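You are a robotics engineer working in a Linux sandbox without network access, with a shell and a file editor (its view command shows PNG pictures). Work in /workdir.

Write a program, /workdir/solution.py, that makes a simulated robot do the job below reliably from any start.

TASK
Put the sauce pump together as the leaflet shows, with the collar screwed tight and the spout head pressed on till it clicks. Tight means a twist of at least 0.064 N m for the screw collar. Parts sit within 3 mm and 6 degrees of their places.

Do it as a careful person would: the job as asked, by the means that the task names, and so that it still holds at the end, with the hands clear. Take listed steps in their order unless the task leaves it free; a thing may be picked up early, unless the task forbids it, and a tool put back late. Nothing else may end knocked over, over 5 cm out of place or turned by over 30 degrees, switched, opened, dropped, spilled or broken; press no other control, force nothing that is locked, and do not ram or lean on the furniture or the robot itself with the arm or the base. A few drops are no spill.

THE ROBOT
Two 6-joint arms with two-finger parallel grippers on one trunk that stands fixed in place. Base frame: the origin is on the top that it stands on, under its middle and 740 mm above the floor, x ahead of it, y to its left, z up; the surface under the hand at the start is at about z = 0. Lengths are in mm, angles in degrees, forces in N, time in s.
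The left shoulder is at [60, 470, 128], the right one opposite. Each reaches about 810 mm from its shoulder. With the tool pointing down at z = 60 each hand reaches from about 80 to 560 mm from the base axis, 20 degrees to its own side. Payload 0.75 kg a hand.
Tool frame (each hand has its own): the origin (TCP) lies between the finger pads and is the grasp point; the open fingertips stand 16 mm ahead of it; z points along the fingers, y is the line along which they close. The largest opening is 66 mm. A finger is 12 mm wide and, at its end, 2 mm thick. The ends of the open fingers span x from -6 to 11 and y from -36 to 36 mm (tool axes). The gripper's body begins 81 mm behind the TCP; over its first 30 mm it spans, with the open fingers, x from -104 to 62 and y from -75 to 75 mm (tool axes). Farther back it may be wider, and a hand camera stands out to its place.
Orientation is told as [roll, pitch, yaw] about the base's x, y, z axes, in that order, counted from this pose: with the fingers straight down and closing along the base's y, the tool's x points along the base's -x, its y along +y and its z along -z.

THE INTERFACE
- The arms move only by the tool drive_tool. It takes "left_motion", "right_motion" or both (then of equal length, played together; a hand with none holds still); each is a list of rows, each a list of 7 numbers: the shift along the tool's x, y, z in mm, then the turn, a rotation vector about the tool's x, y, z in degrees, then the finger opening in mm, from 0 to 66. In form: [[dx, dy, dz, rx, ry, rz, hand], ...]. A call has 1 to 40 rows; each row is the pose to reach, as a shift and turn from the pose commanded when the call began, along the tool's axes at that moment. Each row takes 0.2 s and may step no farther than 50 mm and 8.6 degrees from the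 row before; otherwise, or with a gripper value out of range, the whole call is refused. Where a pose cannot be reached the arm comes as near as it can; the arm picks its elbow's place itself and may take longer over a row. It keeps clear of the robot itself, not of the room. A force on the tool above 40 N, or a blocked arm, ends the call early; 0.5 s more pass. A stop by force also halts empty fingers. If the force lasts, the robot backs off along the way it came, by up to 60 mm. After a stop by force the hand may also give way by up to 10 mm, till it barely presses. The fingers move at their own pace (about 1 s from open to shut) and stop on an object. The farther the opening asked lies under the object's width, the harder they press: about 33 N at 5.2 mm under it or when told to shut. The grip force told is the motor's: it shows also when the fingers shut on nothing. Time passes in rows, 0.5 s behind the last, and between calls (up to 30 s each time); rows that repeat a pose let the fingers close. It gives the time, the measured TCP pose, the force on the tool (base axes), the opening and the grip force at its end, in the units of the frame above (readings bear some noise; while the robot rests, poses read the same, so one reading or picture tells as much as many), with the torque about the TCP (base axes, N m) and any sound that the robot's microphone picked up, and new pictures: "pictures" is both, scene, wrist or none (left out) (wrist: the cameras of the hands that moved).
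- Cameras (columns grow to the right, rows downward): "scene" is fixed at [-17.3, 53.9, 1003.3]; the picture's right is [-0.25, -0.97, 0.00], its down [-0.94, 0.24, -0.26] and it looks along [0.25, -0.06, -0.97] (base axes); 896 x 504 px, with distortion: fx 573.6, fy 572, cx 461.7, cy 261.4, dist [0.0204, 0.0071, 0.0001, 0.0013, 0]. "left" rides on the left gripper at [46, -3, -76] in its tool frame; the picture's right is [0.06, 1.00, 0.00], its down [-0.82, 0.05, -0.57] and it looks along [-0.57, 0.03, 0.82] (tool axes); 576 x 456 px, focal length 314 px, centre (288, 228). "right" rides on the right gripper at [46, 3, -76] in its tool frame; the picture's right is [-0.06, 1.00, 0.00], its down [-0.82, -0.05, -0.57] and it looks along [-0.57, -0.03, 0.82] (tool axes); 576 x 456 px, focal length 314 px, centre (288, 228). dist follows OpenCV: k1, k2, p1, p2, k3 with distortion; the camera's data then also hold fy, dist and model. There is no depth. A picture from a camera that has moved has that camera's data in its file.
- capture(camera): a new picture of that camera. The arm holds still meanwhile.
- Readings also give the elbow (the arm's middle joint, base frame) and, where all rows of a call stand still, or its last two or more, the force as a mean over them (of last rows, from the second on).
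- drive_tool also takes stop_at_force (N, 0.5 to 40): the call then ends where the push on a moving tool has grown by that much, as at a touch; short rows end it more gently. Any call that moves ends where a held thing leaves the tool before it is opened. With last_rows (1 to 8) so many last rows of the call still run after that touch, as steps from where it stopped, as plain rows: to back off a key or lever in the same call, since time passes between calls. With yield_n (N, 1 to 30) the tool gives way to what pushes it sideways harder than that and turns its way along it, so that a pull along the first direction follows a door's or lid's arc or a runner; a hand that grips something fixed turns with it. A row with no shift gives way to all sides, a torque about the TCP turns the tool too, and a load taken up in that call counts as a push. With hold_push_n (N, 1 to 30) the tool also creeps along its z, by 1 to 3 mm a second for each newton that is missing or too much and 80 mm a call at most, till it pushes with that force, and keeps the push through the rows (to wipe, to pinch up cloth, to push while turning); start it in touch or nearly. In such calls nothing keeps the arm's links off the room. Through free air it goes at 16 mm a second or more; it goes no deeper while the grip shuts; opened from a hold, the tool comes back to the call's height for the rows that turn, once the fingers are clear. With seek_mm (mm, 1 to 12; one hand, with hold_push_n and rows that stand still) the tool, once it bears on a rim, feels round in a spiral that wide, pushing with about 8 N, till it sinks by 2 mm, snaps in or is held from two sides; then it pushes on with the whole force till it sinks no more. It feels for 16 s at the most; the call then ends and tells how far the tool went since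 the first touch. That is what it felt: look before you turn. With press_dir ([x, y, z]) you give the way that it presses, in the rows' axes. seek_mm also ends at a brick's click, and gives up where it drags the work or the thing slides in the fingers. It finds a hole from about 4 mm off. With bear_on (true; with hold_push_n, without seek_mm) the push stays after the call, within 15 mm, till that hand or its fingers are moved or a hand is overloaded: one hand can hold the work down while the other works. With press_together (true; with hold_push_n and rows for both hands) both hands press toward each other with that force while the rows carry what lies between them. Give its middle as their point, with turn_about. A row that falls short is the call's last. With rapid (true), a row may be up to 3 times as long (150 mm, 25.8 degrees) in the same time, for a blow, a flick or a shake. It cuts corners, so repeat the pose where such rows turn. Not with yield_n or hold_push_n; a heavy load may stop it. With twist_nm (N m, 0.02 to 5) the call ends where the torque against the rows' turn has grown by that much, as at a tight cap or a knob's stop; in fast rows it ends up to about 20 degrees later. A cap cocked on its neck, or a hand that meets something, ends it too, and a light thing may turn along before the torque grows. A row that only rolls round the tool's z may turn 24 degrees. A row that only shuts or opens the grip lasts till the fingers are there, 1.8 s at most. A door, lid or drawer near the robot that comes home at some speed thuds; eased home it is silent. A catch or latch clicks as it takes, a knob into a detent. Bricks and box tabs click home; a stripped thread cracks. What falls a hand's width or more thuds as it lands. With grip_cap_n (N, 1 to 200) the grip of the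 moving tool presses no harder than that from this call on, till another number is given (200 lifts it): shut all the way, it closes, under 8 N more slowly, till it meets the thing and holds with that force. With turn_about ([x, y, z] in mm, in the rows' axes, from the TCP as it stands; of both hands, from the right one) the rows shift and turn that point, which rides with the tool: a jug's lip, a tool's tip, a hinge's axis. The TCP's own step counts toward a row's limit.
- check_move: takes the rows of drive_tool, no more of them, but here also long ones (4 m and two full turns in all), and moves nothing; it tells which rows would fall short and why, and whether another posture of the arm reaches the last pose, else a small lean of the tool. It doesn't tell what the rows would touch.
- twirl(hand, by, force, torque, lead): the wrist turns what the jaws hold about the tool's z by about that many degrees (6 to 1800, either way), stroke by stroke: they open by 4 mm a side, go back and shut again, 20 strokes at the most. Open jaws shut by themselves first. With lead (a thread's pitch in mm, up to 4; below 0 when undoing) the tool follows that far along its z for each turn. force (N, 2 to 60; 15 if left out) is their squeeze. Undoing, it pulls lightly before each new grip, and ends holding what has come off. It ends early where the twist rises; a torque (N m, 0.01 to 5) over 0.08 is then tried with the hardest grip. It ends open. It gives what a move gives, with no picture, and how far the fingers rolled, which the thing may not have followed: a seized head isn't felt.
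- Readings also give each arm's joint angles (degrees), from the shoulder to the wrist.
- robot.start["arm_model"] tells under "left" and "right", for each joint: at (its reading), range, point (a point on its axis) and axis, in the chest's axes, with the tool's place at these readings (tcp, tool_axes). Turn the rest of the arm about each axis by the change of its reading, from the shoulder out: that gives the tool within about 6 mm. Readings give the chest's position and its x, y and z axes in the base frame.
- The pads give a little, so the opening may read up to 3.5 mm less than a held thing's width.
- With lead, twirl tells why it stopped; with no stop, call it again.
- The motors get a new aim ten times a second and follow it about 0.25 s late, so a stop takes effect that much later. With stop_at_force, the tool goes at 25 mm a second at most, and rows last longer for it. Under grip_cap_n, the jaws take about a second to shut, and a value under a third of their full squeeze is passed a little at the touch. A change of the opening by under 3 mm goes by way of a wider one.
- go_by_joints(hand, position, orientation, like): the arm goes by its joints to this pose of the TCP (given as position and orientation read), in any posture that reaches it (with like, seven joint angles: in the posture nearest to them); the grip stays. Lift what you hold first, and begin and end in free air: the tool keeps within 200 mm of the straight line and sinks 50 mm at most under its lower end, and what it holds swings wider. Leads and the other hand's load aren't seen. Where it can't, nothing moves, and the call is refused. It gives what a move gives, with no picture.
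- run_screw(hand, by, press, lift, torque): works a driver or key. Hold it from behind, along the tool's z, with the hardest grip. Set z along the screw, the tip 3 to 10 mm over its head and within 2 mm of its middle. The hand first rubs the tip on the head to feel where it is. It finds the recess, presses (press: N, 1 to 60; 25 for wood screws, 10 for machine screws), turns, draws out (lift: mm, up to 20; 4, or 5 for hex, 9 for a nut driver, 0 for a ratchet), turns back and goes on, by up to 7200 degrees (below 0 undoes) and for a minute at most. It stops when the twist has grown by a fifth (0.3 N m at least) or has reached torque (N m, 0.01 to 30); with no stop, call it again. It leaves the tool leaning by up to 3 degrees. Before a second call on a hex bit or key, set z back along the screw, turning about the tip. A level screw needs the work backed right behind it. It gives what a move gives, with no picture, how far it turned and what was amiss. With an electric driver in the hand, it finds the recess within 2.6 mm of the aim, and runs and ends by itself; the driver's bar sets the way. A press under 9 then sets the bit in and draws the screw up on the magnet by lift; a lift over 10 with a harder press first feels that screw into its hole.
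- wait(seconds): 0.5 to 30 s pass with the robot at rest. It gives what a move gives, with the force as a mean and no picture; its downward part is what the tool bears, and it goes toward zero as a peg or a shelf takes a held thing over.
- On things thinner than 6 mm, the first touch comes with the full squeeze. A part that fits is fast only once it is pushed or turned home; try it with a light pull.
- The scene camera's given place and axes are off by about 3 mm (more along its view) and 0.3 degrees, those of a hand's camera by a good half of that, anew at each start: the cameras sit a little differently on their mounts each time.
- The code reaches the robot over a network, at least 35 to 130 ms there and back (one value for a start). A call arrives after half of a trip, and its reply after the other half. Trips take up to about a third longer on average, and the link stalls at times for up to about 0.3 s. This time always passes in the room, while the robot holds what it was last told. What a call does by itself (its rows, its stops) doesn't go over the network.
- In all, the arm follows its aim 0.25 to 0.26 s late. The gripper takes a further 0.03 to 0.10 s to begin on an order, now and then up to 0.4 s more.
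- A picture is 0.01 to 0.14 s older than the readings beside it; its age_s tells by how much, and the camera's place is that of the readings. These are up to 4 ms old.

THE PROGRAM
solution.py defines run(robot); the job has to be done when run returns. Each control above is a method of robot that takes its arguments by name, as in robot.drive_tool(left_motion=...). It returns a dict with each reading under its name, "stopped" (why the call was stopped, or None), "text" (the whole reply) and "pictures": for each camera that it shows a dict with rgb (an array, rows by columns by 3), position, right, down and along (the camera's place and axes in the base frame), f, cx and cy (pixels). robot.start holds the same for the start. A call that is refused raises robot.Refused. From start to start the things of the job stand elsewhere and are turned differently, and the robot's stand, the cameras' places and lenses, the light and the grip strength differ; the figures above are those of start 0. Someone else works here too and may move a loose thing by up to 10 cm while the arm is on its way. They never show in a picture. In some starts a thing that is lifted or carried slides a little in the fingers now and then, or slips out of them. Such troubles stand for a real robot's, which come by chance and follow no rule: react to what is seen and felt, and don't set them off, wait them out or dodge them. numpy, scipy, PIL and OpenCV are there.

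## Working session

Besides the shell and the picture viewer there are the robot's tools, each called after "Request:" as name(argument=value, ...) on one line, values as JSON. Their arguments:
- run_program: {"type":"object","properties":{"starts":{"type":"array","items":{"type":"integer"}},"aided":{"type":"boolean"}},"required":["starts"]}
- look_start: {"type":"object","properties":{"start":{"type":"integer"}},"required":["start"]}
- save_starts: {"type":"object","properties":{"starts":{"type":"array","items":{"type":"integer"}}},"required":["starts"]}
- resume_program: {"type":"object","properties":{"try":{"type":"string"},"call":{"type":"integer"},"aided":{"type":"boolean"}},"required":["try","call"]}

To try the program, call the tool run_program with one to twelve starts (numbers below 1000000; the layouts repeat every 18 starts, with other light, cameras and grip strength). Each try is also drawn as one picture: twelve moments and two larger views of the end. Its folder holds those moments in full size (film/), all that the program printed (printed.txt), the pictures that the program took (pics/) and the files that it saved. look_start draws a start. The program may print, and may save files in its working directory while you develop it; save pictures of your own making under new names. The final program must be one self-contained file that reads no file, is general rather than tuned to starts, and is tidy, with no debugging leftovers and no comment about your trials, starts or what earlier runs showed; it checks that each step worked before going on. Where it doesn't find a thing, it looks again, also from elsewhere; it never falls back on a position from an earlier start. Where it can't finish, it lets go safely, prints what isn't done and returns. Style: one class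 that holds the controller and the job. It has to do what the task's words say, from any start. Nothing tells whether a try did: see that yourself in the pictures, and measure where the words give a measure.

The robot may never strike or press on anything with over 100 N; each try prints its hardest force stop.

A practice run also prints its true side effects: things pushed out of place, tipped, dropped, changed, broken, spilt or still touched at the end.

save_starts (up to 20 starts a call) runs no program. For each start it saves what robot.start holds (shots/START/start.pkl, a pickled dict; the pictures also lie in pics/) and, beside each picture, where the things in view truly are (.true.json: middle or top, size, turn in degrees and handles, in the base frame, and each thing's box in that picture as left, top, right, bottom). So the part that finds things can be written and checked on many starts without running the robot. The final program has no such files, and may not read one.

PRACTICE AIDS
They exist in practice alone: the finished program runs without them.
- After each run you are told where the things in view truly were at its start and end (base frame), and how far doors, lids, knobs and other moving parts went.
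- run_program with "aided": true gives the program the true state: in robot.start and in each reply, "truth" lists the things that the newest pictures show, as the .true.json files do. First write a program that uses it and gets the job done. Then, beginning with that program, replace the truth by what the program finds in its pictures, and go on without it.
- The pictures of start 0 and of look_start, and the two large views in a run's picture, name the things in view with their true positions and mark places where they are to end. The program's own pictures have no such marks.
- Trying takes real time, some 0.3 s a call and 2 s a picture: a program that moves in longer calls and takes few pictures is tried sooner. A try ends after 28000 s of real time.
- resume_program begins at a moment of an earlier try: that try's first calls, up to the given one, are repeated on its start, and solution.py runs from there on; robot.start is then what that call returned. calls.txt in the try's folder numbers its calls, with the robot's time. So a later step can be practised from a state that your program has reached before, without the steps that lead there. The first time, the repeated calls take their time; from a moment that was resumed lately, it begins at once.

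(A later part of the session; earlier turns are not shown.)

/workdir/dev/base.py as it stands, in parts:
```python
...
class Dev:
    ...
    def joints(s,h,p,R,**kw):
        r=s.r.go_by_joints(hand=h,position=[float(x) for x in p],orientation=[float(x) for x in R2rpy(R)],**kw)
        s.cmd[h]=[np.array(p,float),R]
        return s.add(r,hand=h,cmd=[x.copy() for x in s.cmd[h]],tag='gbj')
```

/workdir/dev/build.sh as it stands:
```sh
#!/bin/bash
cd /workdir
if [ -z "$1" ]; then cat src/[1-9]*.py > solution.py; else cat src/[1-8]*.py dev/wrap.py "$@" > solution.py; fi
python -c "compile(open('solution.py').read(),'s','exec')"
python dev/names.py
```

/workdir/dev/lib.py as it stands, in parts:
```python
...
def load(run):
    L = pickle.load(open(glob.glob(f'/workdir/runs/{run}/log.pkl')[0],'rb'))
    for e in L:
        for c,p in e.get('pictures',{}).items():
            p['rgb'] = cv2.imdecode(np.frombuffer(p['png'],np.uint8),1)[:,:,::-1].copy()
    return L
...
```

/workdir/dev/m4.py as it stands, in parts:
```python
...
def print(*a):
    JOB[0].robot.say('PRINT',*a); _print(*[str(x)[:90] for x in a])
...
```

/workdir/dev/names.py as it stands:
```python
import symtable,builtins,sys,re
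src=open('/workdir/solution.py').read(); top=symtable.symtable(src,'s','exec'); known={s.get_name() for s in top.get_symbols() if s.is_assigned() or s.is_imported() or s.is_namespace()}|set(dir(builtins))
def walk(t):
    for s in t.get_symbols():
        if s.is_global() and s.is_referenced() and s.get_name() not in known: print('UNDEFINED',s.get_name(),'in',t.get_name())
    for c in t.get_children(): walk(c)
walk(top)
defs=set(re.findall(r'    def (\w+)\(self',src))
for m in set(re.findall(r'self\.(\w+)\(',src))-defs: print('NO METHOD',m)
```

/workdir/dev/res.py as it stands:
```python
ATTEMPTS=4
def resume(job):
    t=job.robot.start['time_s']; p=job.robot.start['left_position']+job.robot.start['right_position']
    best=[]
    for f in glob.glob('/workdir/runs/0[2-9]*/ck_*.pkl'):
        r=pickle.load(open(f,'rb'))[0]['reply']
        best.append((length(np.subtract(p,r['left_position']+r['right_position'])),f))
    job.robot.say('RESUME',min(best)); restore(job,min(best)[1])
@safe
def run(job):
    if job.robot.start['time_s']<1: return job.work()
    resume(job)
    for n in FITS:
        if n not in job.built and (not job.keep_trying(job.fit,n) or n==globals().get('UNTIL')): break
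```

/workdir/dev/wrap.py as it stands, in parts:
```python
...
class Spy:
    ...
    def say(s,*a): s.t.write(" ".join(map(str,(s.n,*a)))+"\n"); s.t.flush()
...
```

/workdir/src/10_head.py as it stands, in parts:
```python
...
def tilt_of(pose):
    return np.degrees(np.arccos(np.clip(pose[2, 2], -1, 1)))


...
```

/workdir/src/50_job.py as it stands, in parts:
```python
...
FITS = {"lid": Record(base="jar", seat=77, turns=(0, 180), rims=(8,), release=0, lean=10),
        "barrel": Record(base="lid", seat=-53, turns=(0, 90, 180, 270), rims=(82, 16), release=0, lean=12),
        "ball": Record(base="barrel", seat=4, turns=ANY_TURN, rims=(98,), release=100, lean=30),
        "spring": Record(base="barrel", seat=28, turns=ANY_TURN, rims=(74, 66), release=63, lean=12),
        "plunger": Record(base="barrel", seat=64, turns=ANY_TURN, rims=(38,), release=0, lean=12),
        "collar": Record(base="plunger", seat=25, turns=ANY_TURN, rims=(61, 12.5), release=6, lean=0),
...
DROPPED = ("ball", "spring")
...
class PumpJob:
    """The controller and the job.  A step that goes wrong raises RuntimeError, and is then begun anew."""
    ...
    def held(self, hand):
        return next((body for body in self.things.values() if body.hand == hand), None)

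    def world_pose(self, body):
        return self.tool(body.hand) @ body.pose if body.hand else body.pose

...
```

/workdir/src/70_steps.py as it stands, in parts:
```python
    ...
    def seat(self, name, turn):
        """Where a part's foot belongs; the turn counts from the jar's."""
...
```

```bash
cd /workdir; cat > dev/drop.py <<'E'
_drive=PumpJob.drive
def drive_(s,hand,commands,*a,**k):
    if not hasattr(s,'to_drop'):
        s.rng=np.random.default_rng(int(abs(10*sum(s.robot.start['left_position'])))+SEED); s.to_drop=list(s.rng.choice(DROP_FROM,DROPS,replace=False)); s.robot.say('TO DROP',*s.to_drop)
    p=s.held(hand)
    if p and p.name in s.to_drop and len(commands)>9 and sys._getframe(2).f_code.co_name=='go_over' and (p.name!='head' or tilt_of(p.stood)<45):
        s.to_drop.remove(p.name); n=s.rng.integers(2,len(commands)-3)
        _drive(s,hand,commands[:n]); s.robot.say('FORCED',p.name,s.world_pose(p)[:3,3].round()); s.opening[hand]=min(66.,p.width+10); _drive(s,hand,commands[n:n+3]); s.goal[hand]=s.joints[hand]
        raise RuntimeError('forced drop of the '+p.name)
    return _drive(s,hand,commands,*a,**k)
PumpJob.drive=drive_
_kt=PumpJob.keep_trying
def kt(s,step,*a):
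    r=_kt(s,step,*a)
    if not r and a and a[0] in DROPPED:
        s.robot.say('PRINT pretend',a[0]); s.built.append(a[0]); s.things[a[0]].pose=s.seat(a[0],0); s.things[a[0]].hand=None; return True
    return r
PumpJob.keep_trying=kt
SEED,DROPS,DROP_FROM=0,2,list(FITS)
E
dev/build.sh dev/m4.py dev/drop.py dev/res.py; python - <<'E'
import pickle,numpy as np
for s in range(36):
    p=pickle.load(open(f'/workdir/shots/{s}/start.pkl','rb'))['left_position']
    print(s,*np.random.default_rng(int(abs(10*sum(p)))).choice(['lid','barrel','ball','spring','plunger','collar','head'],2,replace=False),end='; ')
E
```

```text
0 spring head; 1 spring collar; 2 lid barrel; 3 plunger lid; 4 plunger collar; 5 lid collar; 6 spring ball; 7 collar lid; 8 collar ball; 9 ball head; 10 spring lid; 11 collar plunger; 12 lid plunger; 13 head spring; 14 spring collar; 15 barrel ball; 16 ball collar; 17 barrel lid; 18 spring barrel; 19 lid collar; 20 head plunger; 21 plunger barrel; 22 collar plunger; 23 barrel plunger; 24 ball spring; 25 collar spring; 26 spring collar; 27 head spring; 28 ball plunger; 29 spring head; 30 plunger collar; 31 spring lid; 32 ball barrel; 33 head collar; 34 ball plunger; 35 head ball; 
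```

```bash
cd /workdir && ls && wc -l src/* solution.py && ls runs | tail -5
```

```text
dev
old
pics
runs
shots
solution.py
src
start0
view
    91 src/10_head.py
    68 src/20_arm.py
   166 src/30_shapes.py
   322 src/40_vision.py
   459 src/50_job.py
   189 src/60_find.py
   386 src/70_steps.py
   122 src/80_work.py
     4 src/90_run.py
  1939 solution.py
  3746 total
028_start13
028_start16
028_start6
029_start11
029_start13
```

Request:
run_program(starts=[13,1,2,3,4,5,7,8,9,10,15,20], aided=true)

```text
start 13: the program ran to its end; ended at 1207 s after 649 calls; force stops 0; side effects: sp head is still touched; picture: runs/030_start13/film.png
truly, at the start (base frame, mm): sauce jar middle [237.0, 98.0, 43.0], turned -96.0 degrees; pump lid middle [246.0, 338.0, 19.0], turned 0.0 degrees; pump barrel middle [374.0, 28.0, 51.0], turned -120.0 degrees; valve ball middle [87.0, -164.0, 8.0], turned 30.0 degrees; pump spring middle [310.0, -52.0, 22.0], turned 176.0 degrees; plunger middle [385.0, 192.0, 43.0], turned 80.0 degrees; screw collar middle [230.0, -313.0, 9.0], turned -161.0 degrees; spout head middle [224.0, -275.0, 17.0], turned 80.0 degrees; sauce pump leaflet middle [549.0, 120.0, 133.0], turned -89.0 degrees; green parts tray middle [250.0, -120.0, 8.0], turned -90.0 degrees; green lid tray middle [246.0, 338.0, 5.0], turned -90.0 degrees; glass cloth middle [528.0, -256.0, 27.0], its own corners [[490.0, -300.0, 1.0], [498.0, -385.0, 6.0], [562.0, -285.0, 1.0], [472.0, -140.0, 11.0]], 17% lying open
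truly, at the end (base frame, mm): sauce jar middle [222.0, 91.0, 43.0], turned -103.0 degrees; pump lid middle [222.0, 91.0, 92.0], turned -103.0 degrees; pump barrel middle [222.0, 91.0, 75.0], turned 164.0 degrees; plunger middle [223.0, 91.0, 131.0], turned 32.0 degrees; screw collar middle [222.0, 91.0, 122.0], turned 62.0 degrees; spout head middle [443.0, 57.0, 42.0], turned -15.0 degrees; sauce pump leaflet middle [549.0, 120.0, 133.0], turned -89.0 degrees; green parts tray middle [250.0, -120.0, 8.0], turned -90.0 degrees; teal t-shirt middle [332.0, 583.0, 44.0], its own corners (two of the hem, then the upper outer ends) [[238.0, 575.0, 3.0], [342.0, 601.0, 2.0], [251.0, 454.0, 12.0], [263.0, 642.0, 1.0]], the middle of its top edge [442.0, 551.0, 5.0], 12% lying open; green lid tray middle [246.0, 338.0, 5.0], turned -90.0 degrees; glass cloth middle [528.0, -256.0, 27.0], its own corners [[490.0, -300.0, 1.0], [498.0, -385.0, 6.0], [562.0, -285.0, 1.0], [472.0, -140.0, 11.0]], 17% lying open
Setback: forced drop of the spring.
Setback: stopped in row 3 (left hand): the held thing left the tool; the commanded pose is
Setback: forced drop of the head.
,r.meeting@r.grasp).round()),'t%.1f'%s.dt))
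                                                                                                                                                  ^^^^^^^^^^^^^^^^^^^^^^^^^^^^^^^^^^^^^^^^^^^^^^^^^^
AttributeError: 'NoneType' object has no attribute 'round'

start 1: the program ran to its end; ended at 1377 s after 588 calls; force stops 0; side effects: none; picture: runs/030_start1/film.png
truly, at the start (base frame, mm): sauce jar middle [185.0, 103.0, 43.0], turned -94.0 degrees; pump lid middle [226.0, 318.0, 19.0], turned -21.0 degrees; pump barrel middle [74.0, -273.0, 51.0], turned -108.0 degrees; valve ball middle [135.0, -38.0, 18.0], turned -109.0 degrees; pump spring middle [171.0, -252.0, 18.0], turned -98.0 degrees; plunger middle [304.0, 103.0, 43.0], turned 149.0 degrees; screw collar middle [232.0, -160.0, 13.0], turned 75.0 degrees; spout head middle [320.0, -173.0, 17.0], turned -63.0 degrees; teal t-shirt middle [282.0, 583.0, 44.0], its own corners (two of the hem, then the upper outer ends) [[188.0, 575.0, 3.0], [292.0, 601.0, 2.0], [201.0, 454.0, 12.0], [213.0, 642.0, 1.0]], the middle of its top edge [392.0, 551.0, 5.0], 12% lying open; green lid tray middle [200.0, 320.0, 5.0], turned -90.0 degrees; sauce pump leaflet middle [505.0, 121.0, 133.0], turned -89.0 degrees; glass cloth middle [478.0, -256.0, 27.0], its own corners [[440.0, -300.0, 1.0], [448.0, -386.0, 6.0], [512.0, -285.0, 1.0], [422.0, -140.0, 11.0]], 17% lying open; green parts tray middle [200.0, -120.0, 8.0], turned -90.0 degrees
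truly, at the end (base frame, mm): sauce jar middle [185.0, 103.0, 43.0], turned -94.0 degrees; pump lid middle [186.0, 101.0, 92.0], turned -94.0 degrees; pump barrel middle [186.0, 101.0, 75.0], turned 86.0 degrees; pump spring middle [161.0, -286.0, 12.0], turned 169.0 degrees; plunger middle [186.0, 100.0, 95.0], turned 121.0 degrees; screw collar middle [188.0, -182.0, 13.0], turned 56.0 degrees; spout head middle [316.0, -170.0, 17.0], turned -70.0 degrees; teal t-shirt middle [282.0, 583.0, 44.0], its own corners (two of the hem, then the upper outer ends) [[188.0, 575.0, 3.0], [292.0, 601.0, 2.0], [201.0, 454.0, 12.0], [213.0, 642.0, 1.0]], the middle of its top edge [392.0, 551.0, 5.0], 12% lying open; green lid tray middle [200.0, 320.0, 5.0], turned -90.0 degrees; glass cloth middle [478.0, -255.0, 25.0], its own corners [[438.0, -300.0, 1.0], [448.0, -385.0, 7.0], [511.0, -284.0, 1.0], [423.0, -139.0, 11.0]], 17% lying open; box of nitrile gloves middle [380.0, -800.0, 241.0], turned 90.0 degrees; detergent capsule middle [21.0, -722.0, 296.0], turned 180.0 degrees; sauce pump leaflet middle [505.0, 121.0, 133.0], turned -89.0 degrees; green parts tray middle [169.0, -133.0, 8.0], turned -110.0 degrees; box of nitrile gloves middle [520.0, -800.0, 241.0], turned 90.0 degrees
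Setback: forced drop of the spring.
Setback: no way was found to take the spring.
Setback: no way was found to take the spring.
Setback: no way was found to take the spring.
Setback: the plunger didn't sit in its place.
Setback: the plunger wasn't where it had been.
Setback: the plunger wasn't found.
Setback: the plunger wasn't found.
Not fitted: plunger, collar, head

start 2: the program ran to its end; ended at 1140 s after 641 calls; force stops 0; side effects: none; picture: runs/030_start2/film.png
truly, at the start (base frame, mm): sauce jar middle [298.0, 61.0, 43.0], turned 0.0 degrees; pump lid middle [273.0, 268.0, 19.0], turned 6.0 degrees; pump barrel middle [225.0, -194.0, 55.0], turned -130.0 degrees; valve ball middle [379.0, -315.0, 8.0], turned 74.0 degrees; pump spring middle [431.0, -242.0, 18.0], turned -178.0 degrees; plunger middle [-33.0, -139.0, 43.0], turned 51.0 degrees; screw collar middle [234.0, -318.0, 9.0], turned -28.0 degrees; spout head middle [393.0, -98.0, 17.0], turned 15.0 degrees; teal t-shirt middle [332.0, 533.0, 44.0], its own corners (two of the hem, then the upper outer ends) [[238.0, 525.0, 3.0], [342.0, 551.0, 2.0], [251.0, 404.0, 12.0], [263.0, 592.0, 1.0]], the middle of its top edge [442.0, 501.0, 5.0], 12% lying open; green lid tray middle [271.0, 285.0, 5.0], turned -94.0 degrees; green parts tray middle [250.0, -170.0, 8.0], turned -90.0 degrees; glass cloth middle [527.0, -307.0, 27.0], its own corners [[489.0, -350.0, 1.0], [498.0, -436.0, 6.0], [562.0, -335.0, 1.0], [472.0, -190.0, 11.0]], 17% lying open
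truly, at the end (base frame, mm): sauce jar middle [298.0, 61.0, 43.0], turned 0.0 degrees; pump lid middle [299.0, 62.0, 92.0], turned 0.0 degrees; pump barrel middle [299.0, 62.0, 75.0], turned 177.0 degrees; plunger middle [299.0, 62.0, 131.0], turned -72.0 degrees; screw collar middle [299.0, 62.0, 122.0], turned 28.0 degrees; spout head middle [299.0, 34.0, 176.0], turned -1.0 degrees; teal t-shirt middle [332.0, 533.0, 44.0], its own corners (two of the hem, then the upper outer ends) [[238.0, 525.0, 3.0], [342.0, 551.0, 2.0], [251.0, 404.0, 12.0], [263.0, 592.0, 1.0]], the middle of its top edge [442.0, 501.0, 5.0], 12% lying open; green lid tray middle [271.0, 285.0, 5.0], turned -94.0 degrees; glass cloth middle [527.0, -307.0, 27.0], its own corners [[489.0, -350.0, 1.0], [498.0, -436.0, 6.0], [562.0, -335.0, 1.0], [472.0, -190.0, 11.0]], 17% lying open; green parts tray middle [250.0, -170.0, 8.0], turned -90.0 degrees
Setback: forced drop of the lid.
Setback: the lid wasn't held.
Setback: forced drop of the barrel.
The pump is put together.

start 3: the program ran to its end; ended at 1153 s after 634 calls; force stops 0; side effects: none; picture: runs/030_start3/film.png
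truly, at the start (base frame, mm): sauce jar middle [182.0, 89.0, 43.0], turned -102.0 degrees; pump lid middle [192.0, 311.0, 19.0], turned 3.0 degrees; pump barrel middle [340.0, 164.0, 51.0], turned -132.0 degrees; valve ball middle [123.0, -110.0, 12.0], turned 91.0 degrees; pump spring middle [280.0, -61.0, 22.0], turned 167.0 degrees; plunger middle [342.0, -211.0, 43.0], turned 116.0 degrees; screw collar middle [205.0, -244.0, 9.0], turned -140.0 degrees; spout head middle [317.0, 44.0, 17.0], turned -130.0 degrees; sauce pump leaflet middle [502.0, 118.0, 133.0], turned -87.0 degrees; green parts tray middle [200.0, -120.0, 8.0], turned -90.0 degrees; glass cloth middle [477.0, -257.0, 27.0], its own corners [[439.0, -300.0, 1.0], [448.0, -386.0, 6.0], [512.0, -285.0, 1.0], [422.0, -140.0, 11.0]], 17% lying open; green lid tray middle [192.0, 311.0, 5.0], turned -87.0 degrees
truly, at the end (base frame, mm): sauce jar middle [184.0, 85.0, 43.0], turned -105.0 degrees; pump lid middle [184.0, 84.0, 92.0], turned 75.0 degrees; pump barrel middle [185.0, 84.0, 75.0], turned 162.0 degrees; plunger middle [184.0, 83.0, 131.0], turned -171.0 degrees; screw collar middle [185.0, 84.0, 122.0], turned 81.0 degrees; spout head middle [158.0, 91.0, 176.0], turned -105.0 degrees; teal t-shirt middle [282.0, 583.0, 44.0], its own corners (two of the hem, then the upper outer ends) [[188.0, 575.0, 3.0], [292.0, 601.0, 2.0], [201.0, 454.0, 12.0], [213.0, 642.0, 1.0]], the middle of its top edge [392.0, 551.0, 5.0], 12% lying open; green lid tray middle [192.0, 311.0, 5.0], turned -87.0 degrees; glass cloth middle [477.0, -257.0, 27.0], its own corners [[439.0, -300.0, 1.0], [448.0, -386.0, 6.0], [512.0, -285.0, 1.0], [422.0, -140.0, 11.0]], 17% lying open; detergent capsule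 middle [21.0, -722.0, 296.0], turned 180.0 degrees; sauce pump leaflet middle [502.0, 118.0, 133.0], turned -87.0 degrees; green parts tray middle [201.0, -119.0, 8.0], turned -90.0 degrees
Setback: forced drop of the lid.
Setback: forced drop of the plunger.
The pump is put together.

start 4: the program ran to its end; ended at 1218 s after 627 calls; force stops 0; side effects: none; picture: runs/030_start4/film.png
truly, at the start (base frame, mm): sauce jar middle [315.0, 164.0, 43.0], turned -180.0 degrees; pump lid middle [269.0, 340.0, 19.0], turned 2.0 degrees; pump barrel middle [385.0, 40.0, 51.0], turned -68.0 degrees; valve ball middle [441.0, 11.0, 8.0], turned 176.0 degrees; pump spring middle [70.0, -73.0, 18.0], turned -112.0 degrees; plunger middle [485.0, -207.0, 43.0], turned -73.0 degrees; screw collar middle [290.0, 69.0, 9.0], turned -177.0 degrees; spout head middle [86.0, -227.0, 17.0], turned -5.0 degrees; green parts tray middle [300.0, -120.0, 8.0], turned -90.0 degrees; green lid tray middle [269.0, 340.0, 5.0], turned -88.0 degrees; sauce pump leaflet middle [600.0, 100.0, 133.0], turned -90.0 degrees; glass cloth middle [578.0, -256.0, 27.0], its own corners [[540.0, -300.0, 1.0], [548.0, -385.0, 6.0], [612.0, -285.0, 1.0], [522.0, -140.0, 11.0]], 17% lying open; teal t-shirt middle [381.0, 583.0, 44.0], its own corners (two of the hem, then the upper outer ends) [[288.0, 575.0, 3.0], [392.0, 601.0, 2.0], [301.0, 454.0, 12.0], [313.0, 642.0, 1.0]], the middle of its top edge [492.0, 551.0, 5.0], 12% lying open
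truly, at the end (base frame, mm): sauce jar middle [315.0, 164.0, 43.0], turned -180.0 degrees; pump lid middle [316.0, 164.0, 92.0], turned 0.0 degrees; pump barrel middle [316.0, 164.0, 75.0], turned -3.0 degrees; plunger middle [316.0, 165.0, 131.0], turned -145.0 degrees; screw collar middle [316.0, 164.0, 122.0], turned 99.0 degrees; spout head middle [316.0, 192.0, 177.0], turned -180.0 degrees; teal t-shirt middle [381.0, 583.0, 44.0], its own corners (two of the hem, then the upper outer ends) [[288.0, 575.0, 3.0], [392.0, 601.0, 2.0], [301.0, 454.0, 12.0], [313.0, 642.0, 1.0]], the middle of its top edge [492.0, 551.0, 5.0], 12% lying open; green lid tray middle [269.0, 340.0, 5.0], turned -88.0 degrees; detergent capsule middle [121.0, -722.0, 296.0], turned 180.0 degrees; box of nitrile gloves middle [480.0, -800.0, 241.0], turned 90.0 degrees; glass cloth middle [578.0, -256.0, 27.0], its own corners [[540.0, -300.0, 1.0], [548.0, -385.0, 6.0], [612.0, -285.0, 1.0], [522.0, -140.0, 11.0]], 17% lying open; green parts tray middle [300.0, -120.0, 8.0], turned -90.0 degrees; detergent capsule middle [-33.0, -722.0, 296.0], turned -179.0 degrees
Setback: forced drop of the plunger.
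Setback: forced drop of the collar.
The pump is put together.

start 5: the program ran to its end; ended at 1059 s after 595 calls; force stops 0; side effects: sp collar is still touched; picture: runs/030_start5/film.png
truly, at the start (base frame, mm): sauce jar middle [292.0, 97.0, 43.0], turned 7.0 degrees; pump lid middle [273.0, 322.0, 19.0], turned 1.0 degrees; pump barrel middle [457.0, -119.0, 51.0], turned 19.0 degrees; valve ball middle [114.0, -221.0, 8.0], turned -177.0 degrees; pump spring middle [395.0, -139.0, 22.0], turned 116.0 degrees; plunger middle [430.0, 56.0, 43.0], turned -103.0 degrees; screw collar middle [442.0, -258.0, 9.0], turned 53.0 degrees; spout head middle [220.0, -80.0, 21.0], turned -178.0 degrees; sauce pump leaflet middle [600.0, 100.0, 133.0], turned -90.0 degrees; green parts tray middle [300.0, -120.0, 8.0], turned -90.0 degrees; green lid tray middle [273.0, 322.0, 5.0], turned -89.0 degrees; glass cloth middle [578.0, -256.0, 27.0], its own corners [[540.0, -300.0, 1.0], [548.0, -385.0, 6.0], [612.0, -285.0, 1.0], [522.0, -140.0, 11.0]], 17% lying open
truly, at the end (base frame, mm): sauce jar middle [292.0, 97.0, 43.0], turned 7.0 degrees; pump lid middle [292.0, 97.0, 92.0], turned 6.0 degrees; pump barrel middle [292.0, 96.0, 75.0], turned 7.0 degrees; plunger middle [291.0, 96.0, 131.0], turned -156.0 degrees; screw collar middle [191.0, -25.0, 43.0], turned 110.0 degrees; spout head middle [311.0, -90.0, 16.0], turned 94.0 degrees; green parts tray middle [304.0, -120.0, 8.0], turned -91.0 degrees; detergent capsule middle [121.0, -722.0, 296.0], turned 180.0 degrees; green lid tray middle [273.0, 322.0, 5.0], turned -89.0 degrees; glass cloth middle [578.0, -256.0, 27.0], its own corners [[540.0, -300.0, 1.0],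 [548.0, -385.0, 6.0], [612.0, -285.0, 1.0], [522.0, -140.0, 11.0]], 17% lying open; box of nitrile gloves middle [480.0, -800.0, 241.0], turned 90.0 degrees; sauce pump leaflet middle [600.0, 100.0, 133.0], turned -90.0 degrees; detergent capsule middle [-33.0, -722.0, 296.0], turned -179.0 degrees
Setback: forced drop of the lid.
Setback: the lid wasn't held.
Setback: stopped in row 6 (left hand): the held thing left the tool; the commanded pose is
Setback: stopped in row 16 (left hand): the held thing left the tool; the commanded pose i
Setback: forced drop of the collar.
Setback: the collar wasn't where it had been.
Setback: the collar wasn't where it had been.
ng@inverse(p.pose)).round(),s.joints_to(OTHER[p.hand],r.meeting@r.grasp).round()),'t%.1f'%s.dt))
                                                                                            ^^^^^^^^^^^^^^^^^^^^^^^^^^^^^^^^^^^^^^^^^^^^^^^^^^^
AttributeError: 'NoneType' object has no attribute 'round'

start 7: the program ran to its end; ended at 822 s after 252 calls; force stops 0; side effects: none; picture: runs/030_start7/film.png
truly, at the start (base frame, mm): sauce jar middle [274.0, 117.0, 43.0], turned 88.0 degrees; pump lid middle [320.0, 327.0, 19.0], turned -4.0 degrees; pump barrel middle [127.0, -217.0, 51.0], turned -83.0 degrees; valve ball middle [376.0, 200.0, 8.0], turned -116.0 degrees; pump spring middle [280.0, -273.0, 18.0], turned 48.0 degrees; plunger middle [424.0, 115.0, 43.0], turned -136.0 degrees; screw collar middle [303.0, -64.0, 13.0], turned -86.0 degrees; spout head middle [400.0, -270.0, 17.0], turned 80.0 degrees; green parts tray middle [300.0, -120.0, 8.0], turned -90.0 degrees; sauce pump leaflet middle [614.0, 105.0, 133.0], turned -90.0 degrees; glass cloth middle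 [578.0, -256.0, 27.0], its own corners [[540.0, -300.0, 1.0], [548.0, -385.0, 6.0], [612.0, -285.0, 1.0], [522.0, -140.0, 11.0]], 17% lying open; green lid tray middle [320.0, 327.0, 5.0], turned -94.0 degrees
truly, at the end (base frame, mm): sauce jar middle [274.0, 117.0, 43.0], turned 88.0 degrees; pump lid middle [297.0, 283.0, 63.0], turned -53.0 degrees; pump barrel middle [127.0, -217.0, 51.0], turned -83.0 degrees; valve ball middle [376.0, 200.0, 8.0], turned -116.0 degrees; pump spring middle [280.0, -273.0, 18.0], turned 48.0 degrees; plunger middle [424.0, 115.0, 43.0], turned -136.0 degrees; screw collar middle [303.0, -64.0, 13.0], turned -86.0 degrees; spout head middle [400.0, -270.0, 17.0], turned 80.0 degrees; teal t-shirt middle [382.0, 583.0, 44.0], its own corners (two of the hem, then the upper outer ends) [[288.0, 575.0, 3.0], [392.0, 601.0, 2.0], [301.0, 454.0, 12.0], [313.0, 642.0, 1.0]], the middle of its top edge [492.0, 551.0, 5.0], 12% lying open; green lid tray middle [320.0, 327.0, 5.0], turned -94.0 degrees; box of nitrile gloves middle [480.0, -800.0, 241.0], turned 90.0 degrees; glass cloth middle [578.0, -256.0, 27.0], its own corners [[540.0, -300.0, 1.0], [548.0, -385.0, 6.0], [612.0, -285.0, 1.0], [522.0, -140.0, 11.0]], 17% lying open; green parts tray middle [300.0, -120.0, 8.0], turned -90.0 degrees
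Setback: forced drop of the lid.
Setback: the lid wasn't found.
Setback: the lid wasn't found.
Setback: the lid wasn't found.
Not fitted: lid, barrel, ball, spring, plunger, collar, head

start 8: the program ran to its end; ended at 1392 s after 636 calls; force stops 0; side effects: none; picture: runs/030_start8/film.png
truly, at the start (base frame, mm): sauce jar middle [348.0, 77.0, 43.0], turned 161.0 degrees; pump lid middle [322.0, 321.0, 19.0], turned -2.0 degrees; pump barrel middle [313.0, -132.0, 55.0], turned -57.0 degrees; valve ball middle [246.0, 242.0, 18.0], turned -80.0 degrees; pump spring middle [83.0, -73.0, 18.0], turned -18.0 degrees; plunger middle [323.0, -268.0, 43.0], turned -174.0 degrees; screw collar middle [493.0, -170.0, 9.0], turned -103.0 degrees; spout head middle [159.0, -202.0, 17.0], turned -179.0 degrees; sauce pump leaflet middle [600.0, 100.0, 133.0], turned -90.0 degrees; green parts tray middle [300.0, -120.0, 8.0], turned -90.0 degrees; green lid tray middle [322.0, 321.0, 5.0], turned -92.0 degrees; glass cloth middle [578.0, -256.0, 27.0], its own corners [[540.0, -300.0, 1.0], [548.0, -385.0, 6.0], [612.0, -285.0, 1.0], [522.0, -140.0, 11.0]], 17% lying open
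truly, at the end (base frame, mm): sauce jar middle [348.0, 77.0, 43.0], turned 161.0 degrees; pump lid middle [349.0, 77.0, 92.0], turned -19.0 degrees; pump barrel middle [350.0, 76.0, 75.0], turned -109.0 degrees; plunger middle [349.0, 76.0, 131.0], turned -174.0 degrees; screw collar middle [540.0, -151.0, 18.0], turned -89.0 degrees; spout head middle [159.0, -202.0, 17.0], turned -179.0 degrees; teal t-shirt middle [382.0, 583.0, 44.0], its own corners (two of the hem, then the upper outer ends) [[288.0, 575.0, 3.0], [392.0, 601.0, 2.0], [301.0, 454.0, 12.0], [313.0, 642.0, 1.0]], the middle of its top edge [492.0, 551.0, 5.0], 12% lying open; green lid tray middle [322.0, 321.0, 5.0], turned -92.0 degrees; box of nitrile gloves middle [480.0, -800.0, 241.0], turned 90.0 degrees; glass cloth middle [578.0, -256.0, 27.0], its own corners [[539.0, -300.0, 1.0], [548.0, -385.0, 6.0], [612.0, -284.0, 1.0], [529.0, -140.0, 1.0]], 17% lying open; green parts tray middle [300.0, -120.0, 8.0], turned -90.0 degrees
Setback: stopped in row 6 (left hand): the held thing left the tool; the commanded pose is
Setback: forced drop of the ball.
Setback: forced drop of the collar.
Setback: the collar wasn't where it had been.
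Setback: the collar wasn't found.
Setback: the collar wasn't found.
Not fitted: collar, head

start 9: the program ran to its end; ended at 1726 s after 732 calls; force stops 0; side effects: none; picture: runs/030_start9/film.png
truly, at the start (base frame, mm): sauce jar middle [317.0, 17.0, 43.0], turned 138.0 degrees; pump lid middle [227.0, 232.0, 19.0], turned 3.0 degrees; pump barrel middle [361.0, -181.0, 55.0], turned -131.0 degrees; valve ball middle [144.0, -137.0, 18.0], turned 37.0 degrees; pump spring middle [242.0, -121.0, 18.0], turned -119.0 degrees; plunger middle [178.0, -261.0, 47.0], turned -144.0 degrees; screw collar middle [69.0, -328.0, 9.0], turned 146.0 degrees; spout head middle [359.0, -327.0, 17.0], turned -174.0 degrees; teal t-shirt middle [332.0, 483.0, 44.0], its own corners (two of the hem, then the upper outer ends) [[238.0, 475.0, 3.0], [342.0, 501.0, 2.0], [251.0, 354.0, 12.0], [263.0, 542.0, 1.0]], the middle of its top edge [442.0, 451.0, 5.0], 12% lying open; green parts tray middle [250.0, -220.0, 8.0], turned -90.0 degrees; glass cloth middle [528.0, -356.0, 27.0], its own corners [[490.0, -400.0, 1.0], [498.0, -485.0, 6.0], [562.0, -385.0, 1.0], [472.0, -240.0, 11.0]], 17% lying open; green lid tray middle [227.0, 232.0, 5.0], turned -87.0 degrees
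truly, at the end (base frame, mm): sauce jar middle [317.0, 17.0, 43.0], turned 138.0 degrees; pump lid middle [317.0, 18.0, 92.0], turned -42.0 degrees; pump barrel middle [317.0, 18.0, 75.0], turned -135.0 degrees; plunger middle [317.0, 19.0, 131.0], turned 141.0 degrees; screw collar middle [317.0, 18.0, 122.0], turned 105.0 degrees; spout head middle [472.0, -338.0, 23.0], turned 60.0 degrees; teal t-shirt middle [332.0, 483.0, 44.0], its own corners (two of the hem, then the upper outer ends) [[238.0, 475.0, 3.0], [342.0, 501.0, 2.0], [251.0, 354.0, 12.0], [263.0, 542.0, 1.0]], the middle of its top edge [442.0, 451.0, 5.0], 12% lying open; green lid tray middle [227.0, 232.0, 5.0], turned -87.0 degrees; glass cloth middle [528.0, -356.0, 26.0], its own corners [[488.0, -402.0, 1.0], [498.0, -486.0, 7.0], [562.0, -383.0, 1.0], [473.0, -240.0, 11.0]], 17% lying open; green parts tray middle [250.0, -220.0, 8.0], turned -90.0 degrees; detergent capsule middle [71.0, -822.0, 296.0], turned 180.0 degrees
Setback: forced drop of the ball.
Setback: forced drop of the head.
Setback: the head wasn't found.
Setback: the head wasn't found.
Setback: the head wasn't found.
Not fitted: head

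start 10: the program ran to its end; ended at 1117 s after 638 calls; force stops 0; side effects: none; picture: runs/030_start10/film.png
truly, at the start (base frame, mm): sauce jar middle [245.0, 110.0, 43.0], turned 97.0 degrees; pump lid middle [313.0, 327.0, 19.0], turned -6.0 degrees; pump barrel middle [447.0, 52.0, 51.0], turned 102.0 degrees; valve ball middle [391.0, 6.0, 8.0], turned -111.0 degrees; pump spring middle [451.0, -252.0, 18.0], turned -158.0 degrees; plunger middle [407.0, -101.0, 47.0], turned -77.0 degrees; screw collar middle [331.0, -88.0, 13.0], turned -27.0 degrees; spout head middle [135.0, -136.0, 17.0], turned 143.0 degrees; green parts tray middle [306.0, -124.0, 8.0], turned -89.0 degrees; sauce pump leaflet middle [609.0, 102.0, 133.0], turned -89.0 degrees; green lid tray middle [313.0, 327.0, 5.0], turned -96.0 degrees; glass cloth middle [577.0, -257.0, 27.0], its own corners [[539.0, -300.0, 1.0], [548.0, -386.0, 6.0], [612.0, -285.0, 1.0], [522.0, -140.0, 11.0]], 17% lying open
truly, at the end (base frame, mm): sauce jar middle [245.0, 110.0, 43.0], turned 97.0 degrees; pump lid middle [245.0, 110.0, 92.0], turned -83.0 degrees; pump barrel middle [245.0, 110.0, 75.0], turned 93.0 degrees; plunger middle [244.0, 111.0, 131.0], turned -103.0 degrees; screw collar middle [245.0, 110.0, 122.0], turned -114.0 degrees; spout head middle [272.0, 114.0, 176.0], turned 96.0 degrees; teal t-shirt middle [382.0, 583.0, 44.0], its own corners (two of the hem, then the upper outer ends) [[288.0, 575.0, 3.0], [392.0, 601.0, 2.0], [301.0, 454.0, 12.0], [313.0, 642.0, 1.0]], the middle of its top edge [492.0, 551.0, 5.0], 12% lying open; green lid tray middle [313.0, 327.0, 5.0], turned -96.0 degrees; glass cloth middle [577.0, -257.0, 27.0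], its own corners [[539.0, -300.0, 1.0], [548.0, -386.0, 6.0], [612.0, -285.0, 1.0], [522.0, -140.0, 11.0]], 17% lying open; green parts tray middle [306.0, -124.0, 8.0], turned -89.0 degrees
Setback: forced drop of the lid.
Setback: forced drop of the spring.
The pump is put together.

start 15: the program ran to its end; ended at 533 s after 241 calls; force stops 0; side effects: none; picture: runs/030_start15/film.png
truly, at the start (base frame, mm): sauce jar middle [182.0, 89.0, 43.0], turned -86.0 degrees; pump lid middle [166.0, 296.0, 19.0], turned -3.0 degrees; pump barrel middle [100.0, -274.0, 51.0], turned -62.0 degrees; valve ball middle [372.0, -177.0, 8.0], turned 85.0 degrees; pump spring middle [303.0, -82.0, 22.0], turned -151.0 degrees; plunger middle [185.0, -266.0, 43.0], turned 164.0 degrees; screw collar middle [288.0, 101.0, 9.0], turned 18.0 degrees; spout head middle [269.0, -272.0, 17.0], turned -27.0 degrees; sauce pump leaflet middle [507.0, 114.0, 133.0], turned -89.0 degrees; green parts tray middle [200.0, -120.0, 8.0], turned -90.0 degrees; glass cloth middle [478.0, -256.0, 27.0], its own corners [[440.0, -300.0, 1.0], [448.0, -386.0, 6.0], [512.0, -285.0, 1.0], [422.0, -140.0, 11.0]], 17% lying open; green lid tray middle [200.0, 320.0, 5.0], turned -90.0 degrees
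truly, at the end (base frame, mm): sauce jar middle [182.0, 89.0, 43.0], turned -86.0 degrees; pump lid middle [181.0, 89.0, 92.0], turned -86.0 degrees; pump barrel middle [317.0, 3.0, 51.0], turned -142.0 degrees; valve ball middle [372.0, -177.0, 8.0], turned 85.0 degrees; pump spring middle [303.0, -82.0, 22.0], turned -151.0 degrees; plunger middle [277.0, -505.0, 6.0], turned 3.0 degrees; screw collar middle [288.0, 101.0, 9.0], turned 18.0 degrees; spout head middle [269.0, -272.0, 17.0], turned -27.0 degrees; teal t-shirt middle [282.0, 583.0, 44.0], its own corners (two of the hem, then the upper outer ends) [[188.0, 575.0, 3.0], [292.0, 601.0, 2.0], [201.0, 454.0, 12.0], [213.0, 642.0, 1.0]], the middle of its top edge [392.0, 551.0, 5.0], 12% lying open; green lid tray middle [200.0, 320.0, 5.0], turned -90.0 degrees; glass cloth middle [478.0, -256.0, 27.0], its own corners [[440.0, -300.0, 1.0], [448.0, -386.0, 6.0], [512.0, -285.0, 1.0], [422.0, -140.0, 11.0]], 17% lying open; detergent capsule middle [21.0, -722.0, 296.0], turned 180.0 degrees; green parts tray middle [200.0, -120.0, 8.0], turned -90.0 degrees; sauce pump leaflet middle [507.0, 114.0, 133.0], turned -89.0 degrees
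Setback: stopped in row 6 (right hand): the held thing left the tool; the commanded pose i
Setback: the fingers missed the barrel.
Setback: forced drop of the barrel.
Setback: stopped in row 6 (left hand): the held thing left the tool; the commanded pose is
Setback: the barrel wasn't held.
Not fitted: barrel, ball, spring, plunger, collar, head

start 20: the program ran to its end; ended at 680 s after 340 calls; force stops 0; side effects: none; picture: runs/030_start20/film.png
truly, at the start (base frame, mm): sauce jar middle [298.0, 61.0, 43.0], turned 0.0 degrees; pump lid middle [273.0, 268.0, 19.0], turned 6.0 degrees; pump barrel middle [225.0, -194.0, 55.0], turned -130.0 degrees; valve ball middle [379.0, -315.0, 8.0], turned 74.0 degrees; pump spring middle [431.0, -242.0, 18.0], turned -178.0 degrees; plunger middle [-33.0, -139.0, 43.0], turned 51.0 degrees; screw collar middle [234.0, -318.0, 9.0], turned -28.0 degrees; spout head middle [393.0, -98.0, 17.0], turned 15.0 degrees; sauce pump leaflet middle [560.0, 64.0, 133.0], turned -90.0 degrees; green parts tray middle [250.0, -170.0, 8.0], turned -90.0 degrees; glass cloth middle [527.0, -307.0, 27.0], its own corners [[489.0, -350.0, 1.0], [498.0, -436.0, 6.0], [562.0, -335.0, 1.0], [472.0, -190.0, 11.0]], 17% lying open; green lid tray middle [271.0, 285.0, 5.0], turned -94.0 degrees
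truly, at the end (base frame, mm): sauce jar middle [298.0, 61.0, 43.0], turned 0.0 degrees; pump lid middle [299.0, 61.0, 92.0], turned 0.0 degrees; pump barrel middle [299.0, 61.0, 75.0], turned 179.0 degrees; pump spring middle [299.0, 62.0, 70.0], turned -153.0 degrees; plunger middle [-45.0, -84.0, 10.0], turned 30.0 degrees; screw collar middle [234.0, -318.0, 9.0], turned -28.0 degrees; spout head middle [393.0, -98.0, 17.0], turned 15.0 degrees; teal t-shirt middle [332.0, 533.0, 44.0], its own corners (two of the hem, then the upper outer ends) [[238.0, 525.0, 3.0], [342.0, 551.0, 2.0], [251.0, 404.0, 12.0], [263.0, 592.0, 1.0]], the middle of its top edge [442.0, 501.0, 5.0], 12% lying open; green lid tray middle [271.0, 285.0, 5.0], turned -94.0 degrees; glass cloth middle [527.0, -307.0, 27.0], its own corners [[489.0, -350.0, 1.0], [498.0, -436.0, 6.0], [562.0, -335.0, 1.0], [472.0, -190.0, 11.0]], 17% lying open; green parts tray middle [250.0, -170.0, 8.0], turned -90.0 degrees; detergent capsule middle [71.0, -772.0, 296.0], turned 180.0 degrees; box of nitrile gloves middle [430.0, -850.0, 241.0], turned 90.0 degrees
Setback: forced drop of the plunger.
Setback: no way was found to take the plunger.
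Setback: no way was found to take the plunger.
Setback: no way was found to take the plunger.
Not fitted: plunger, collar, head
```

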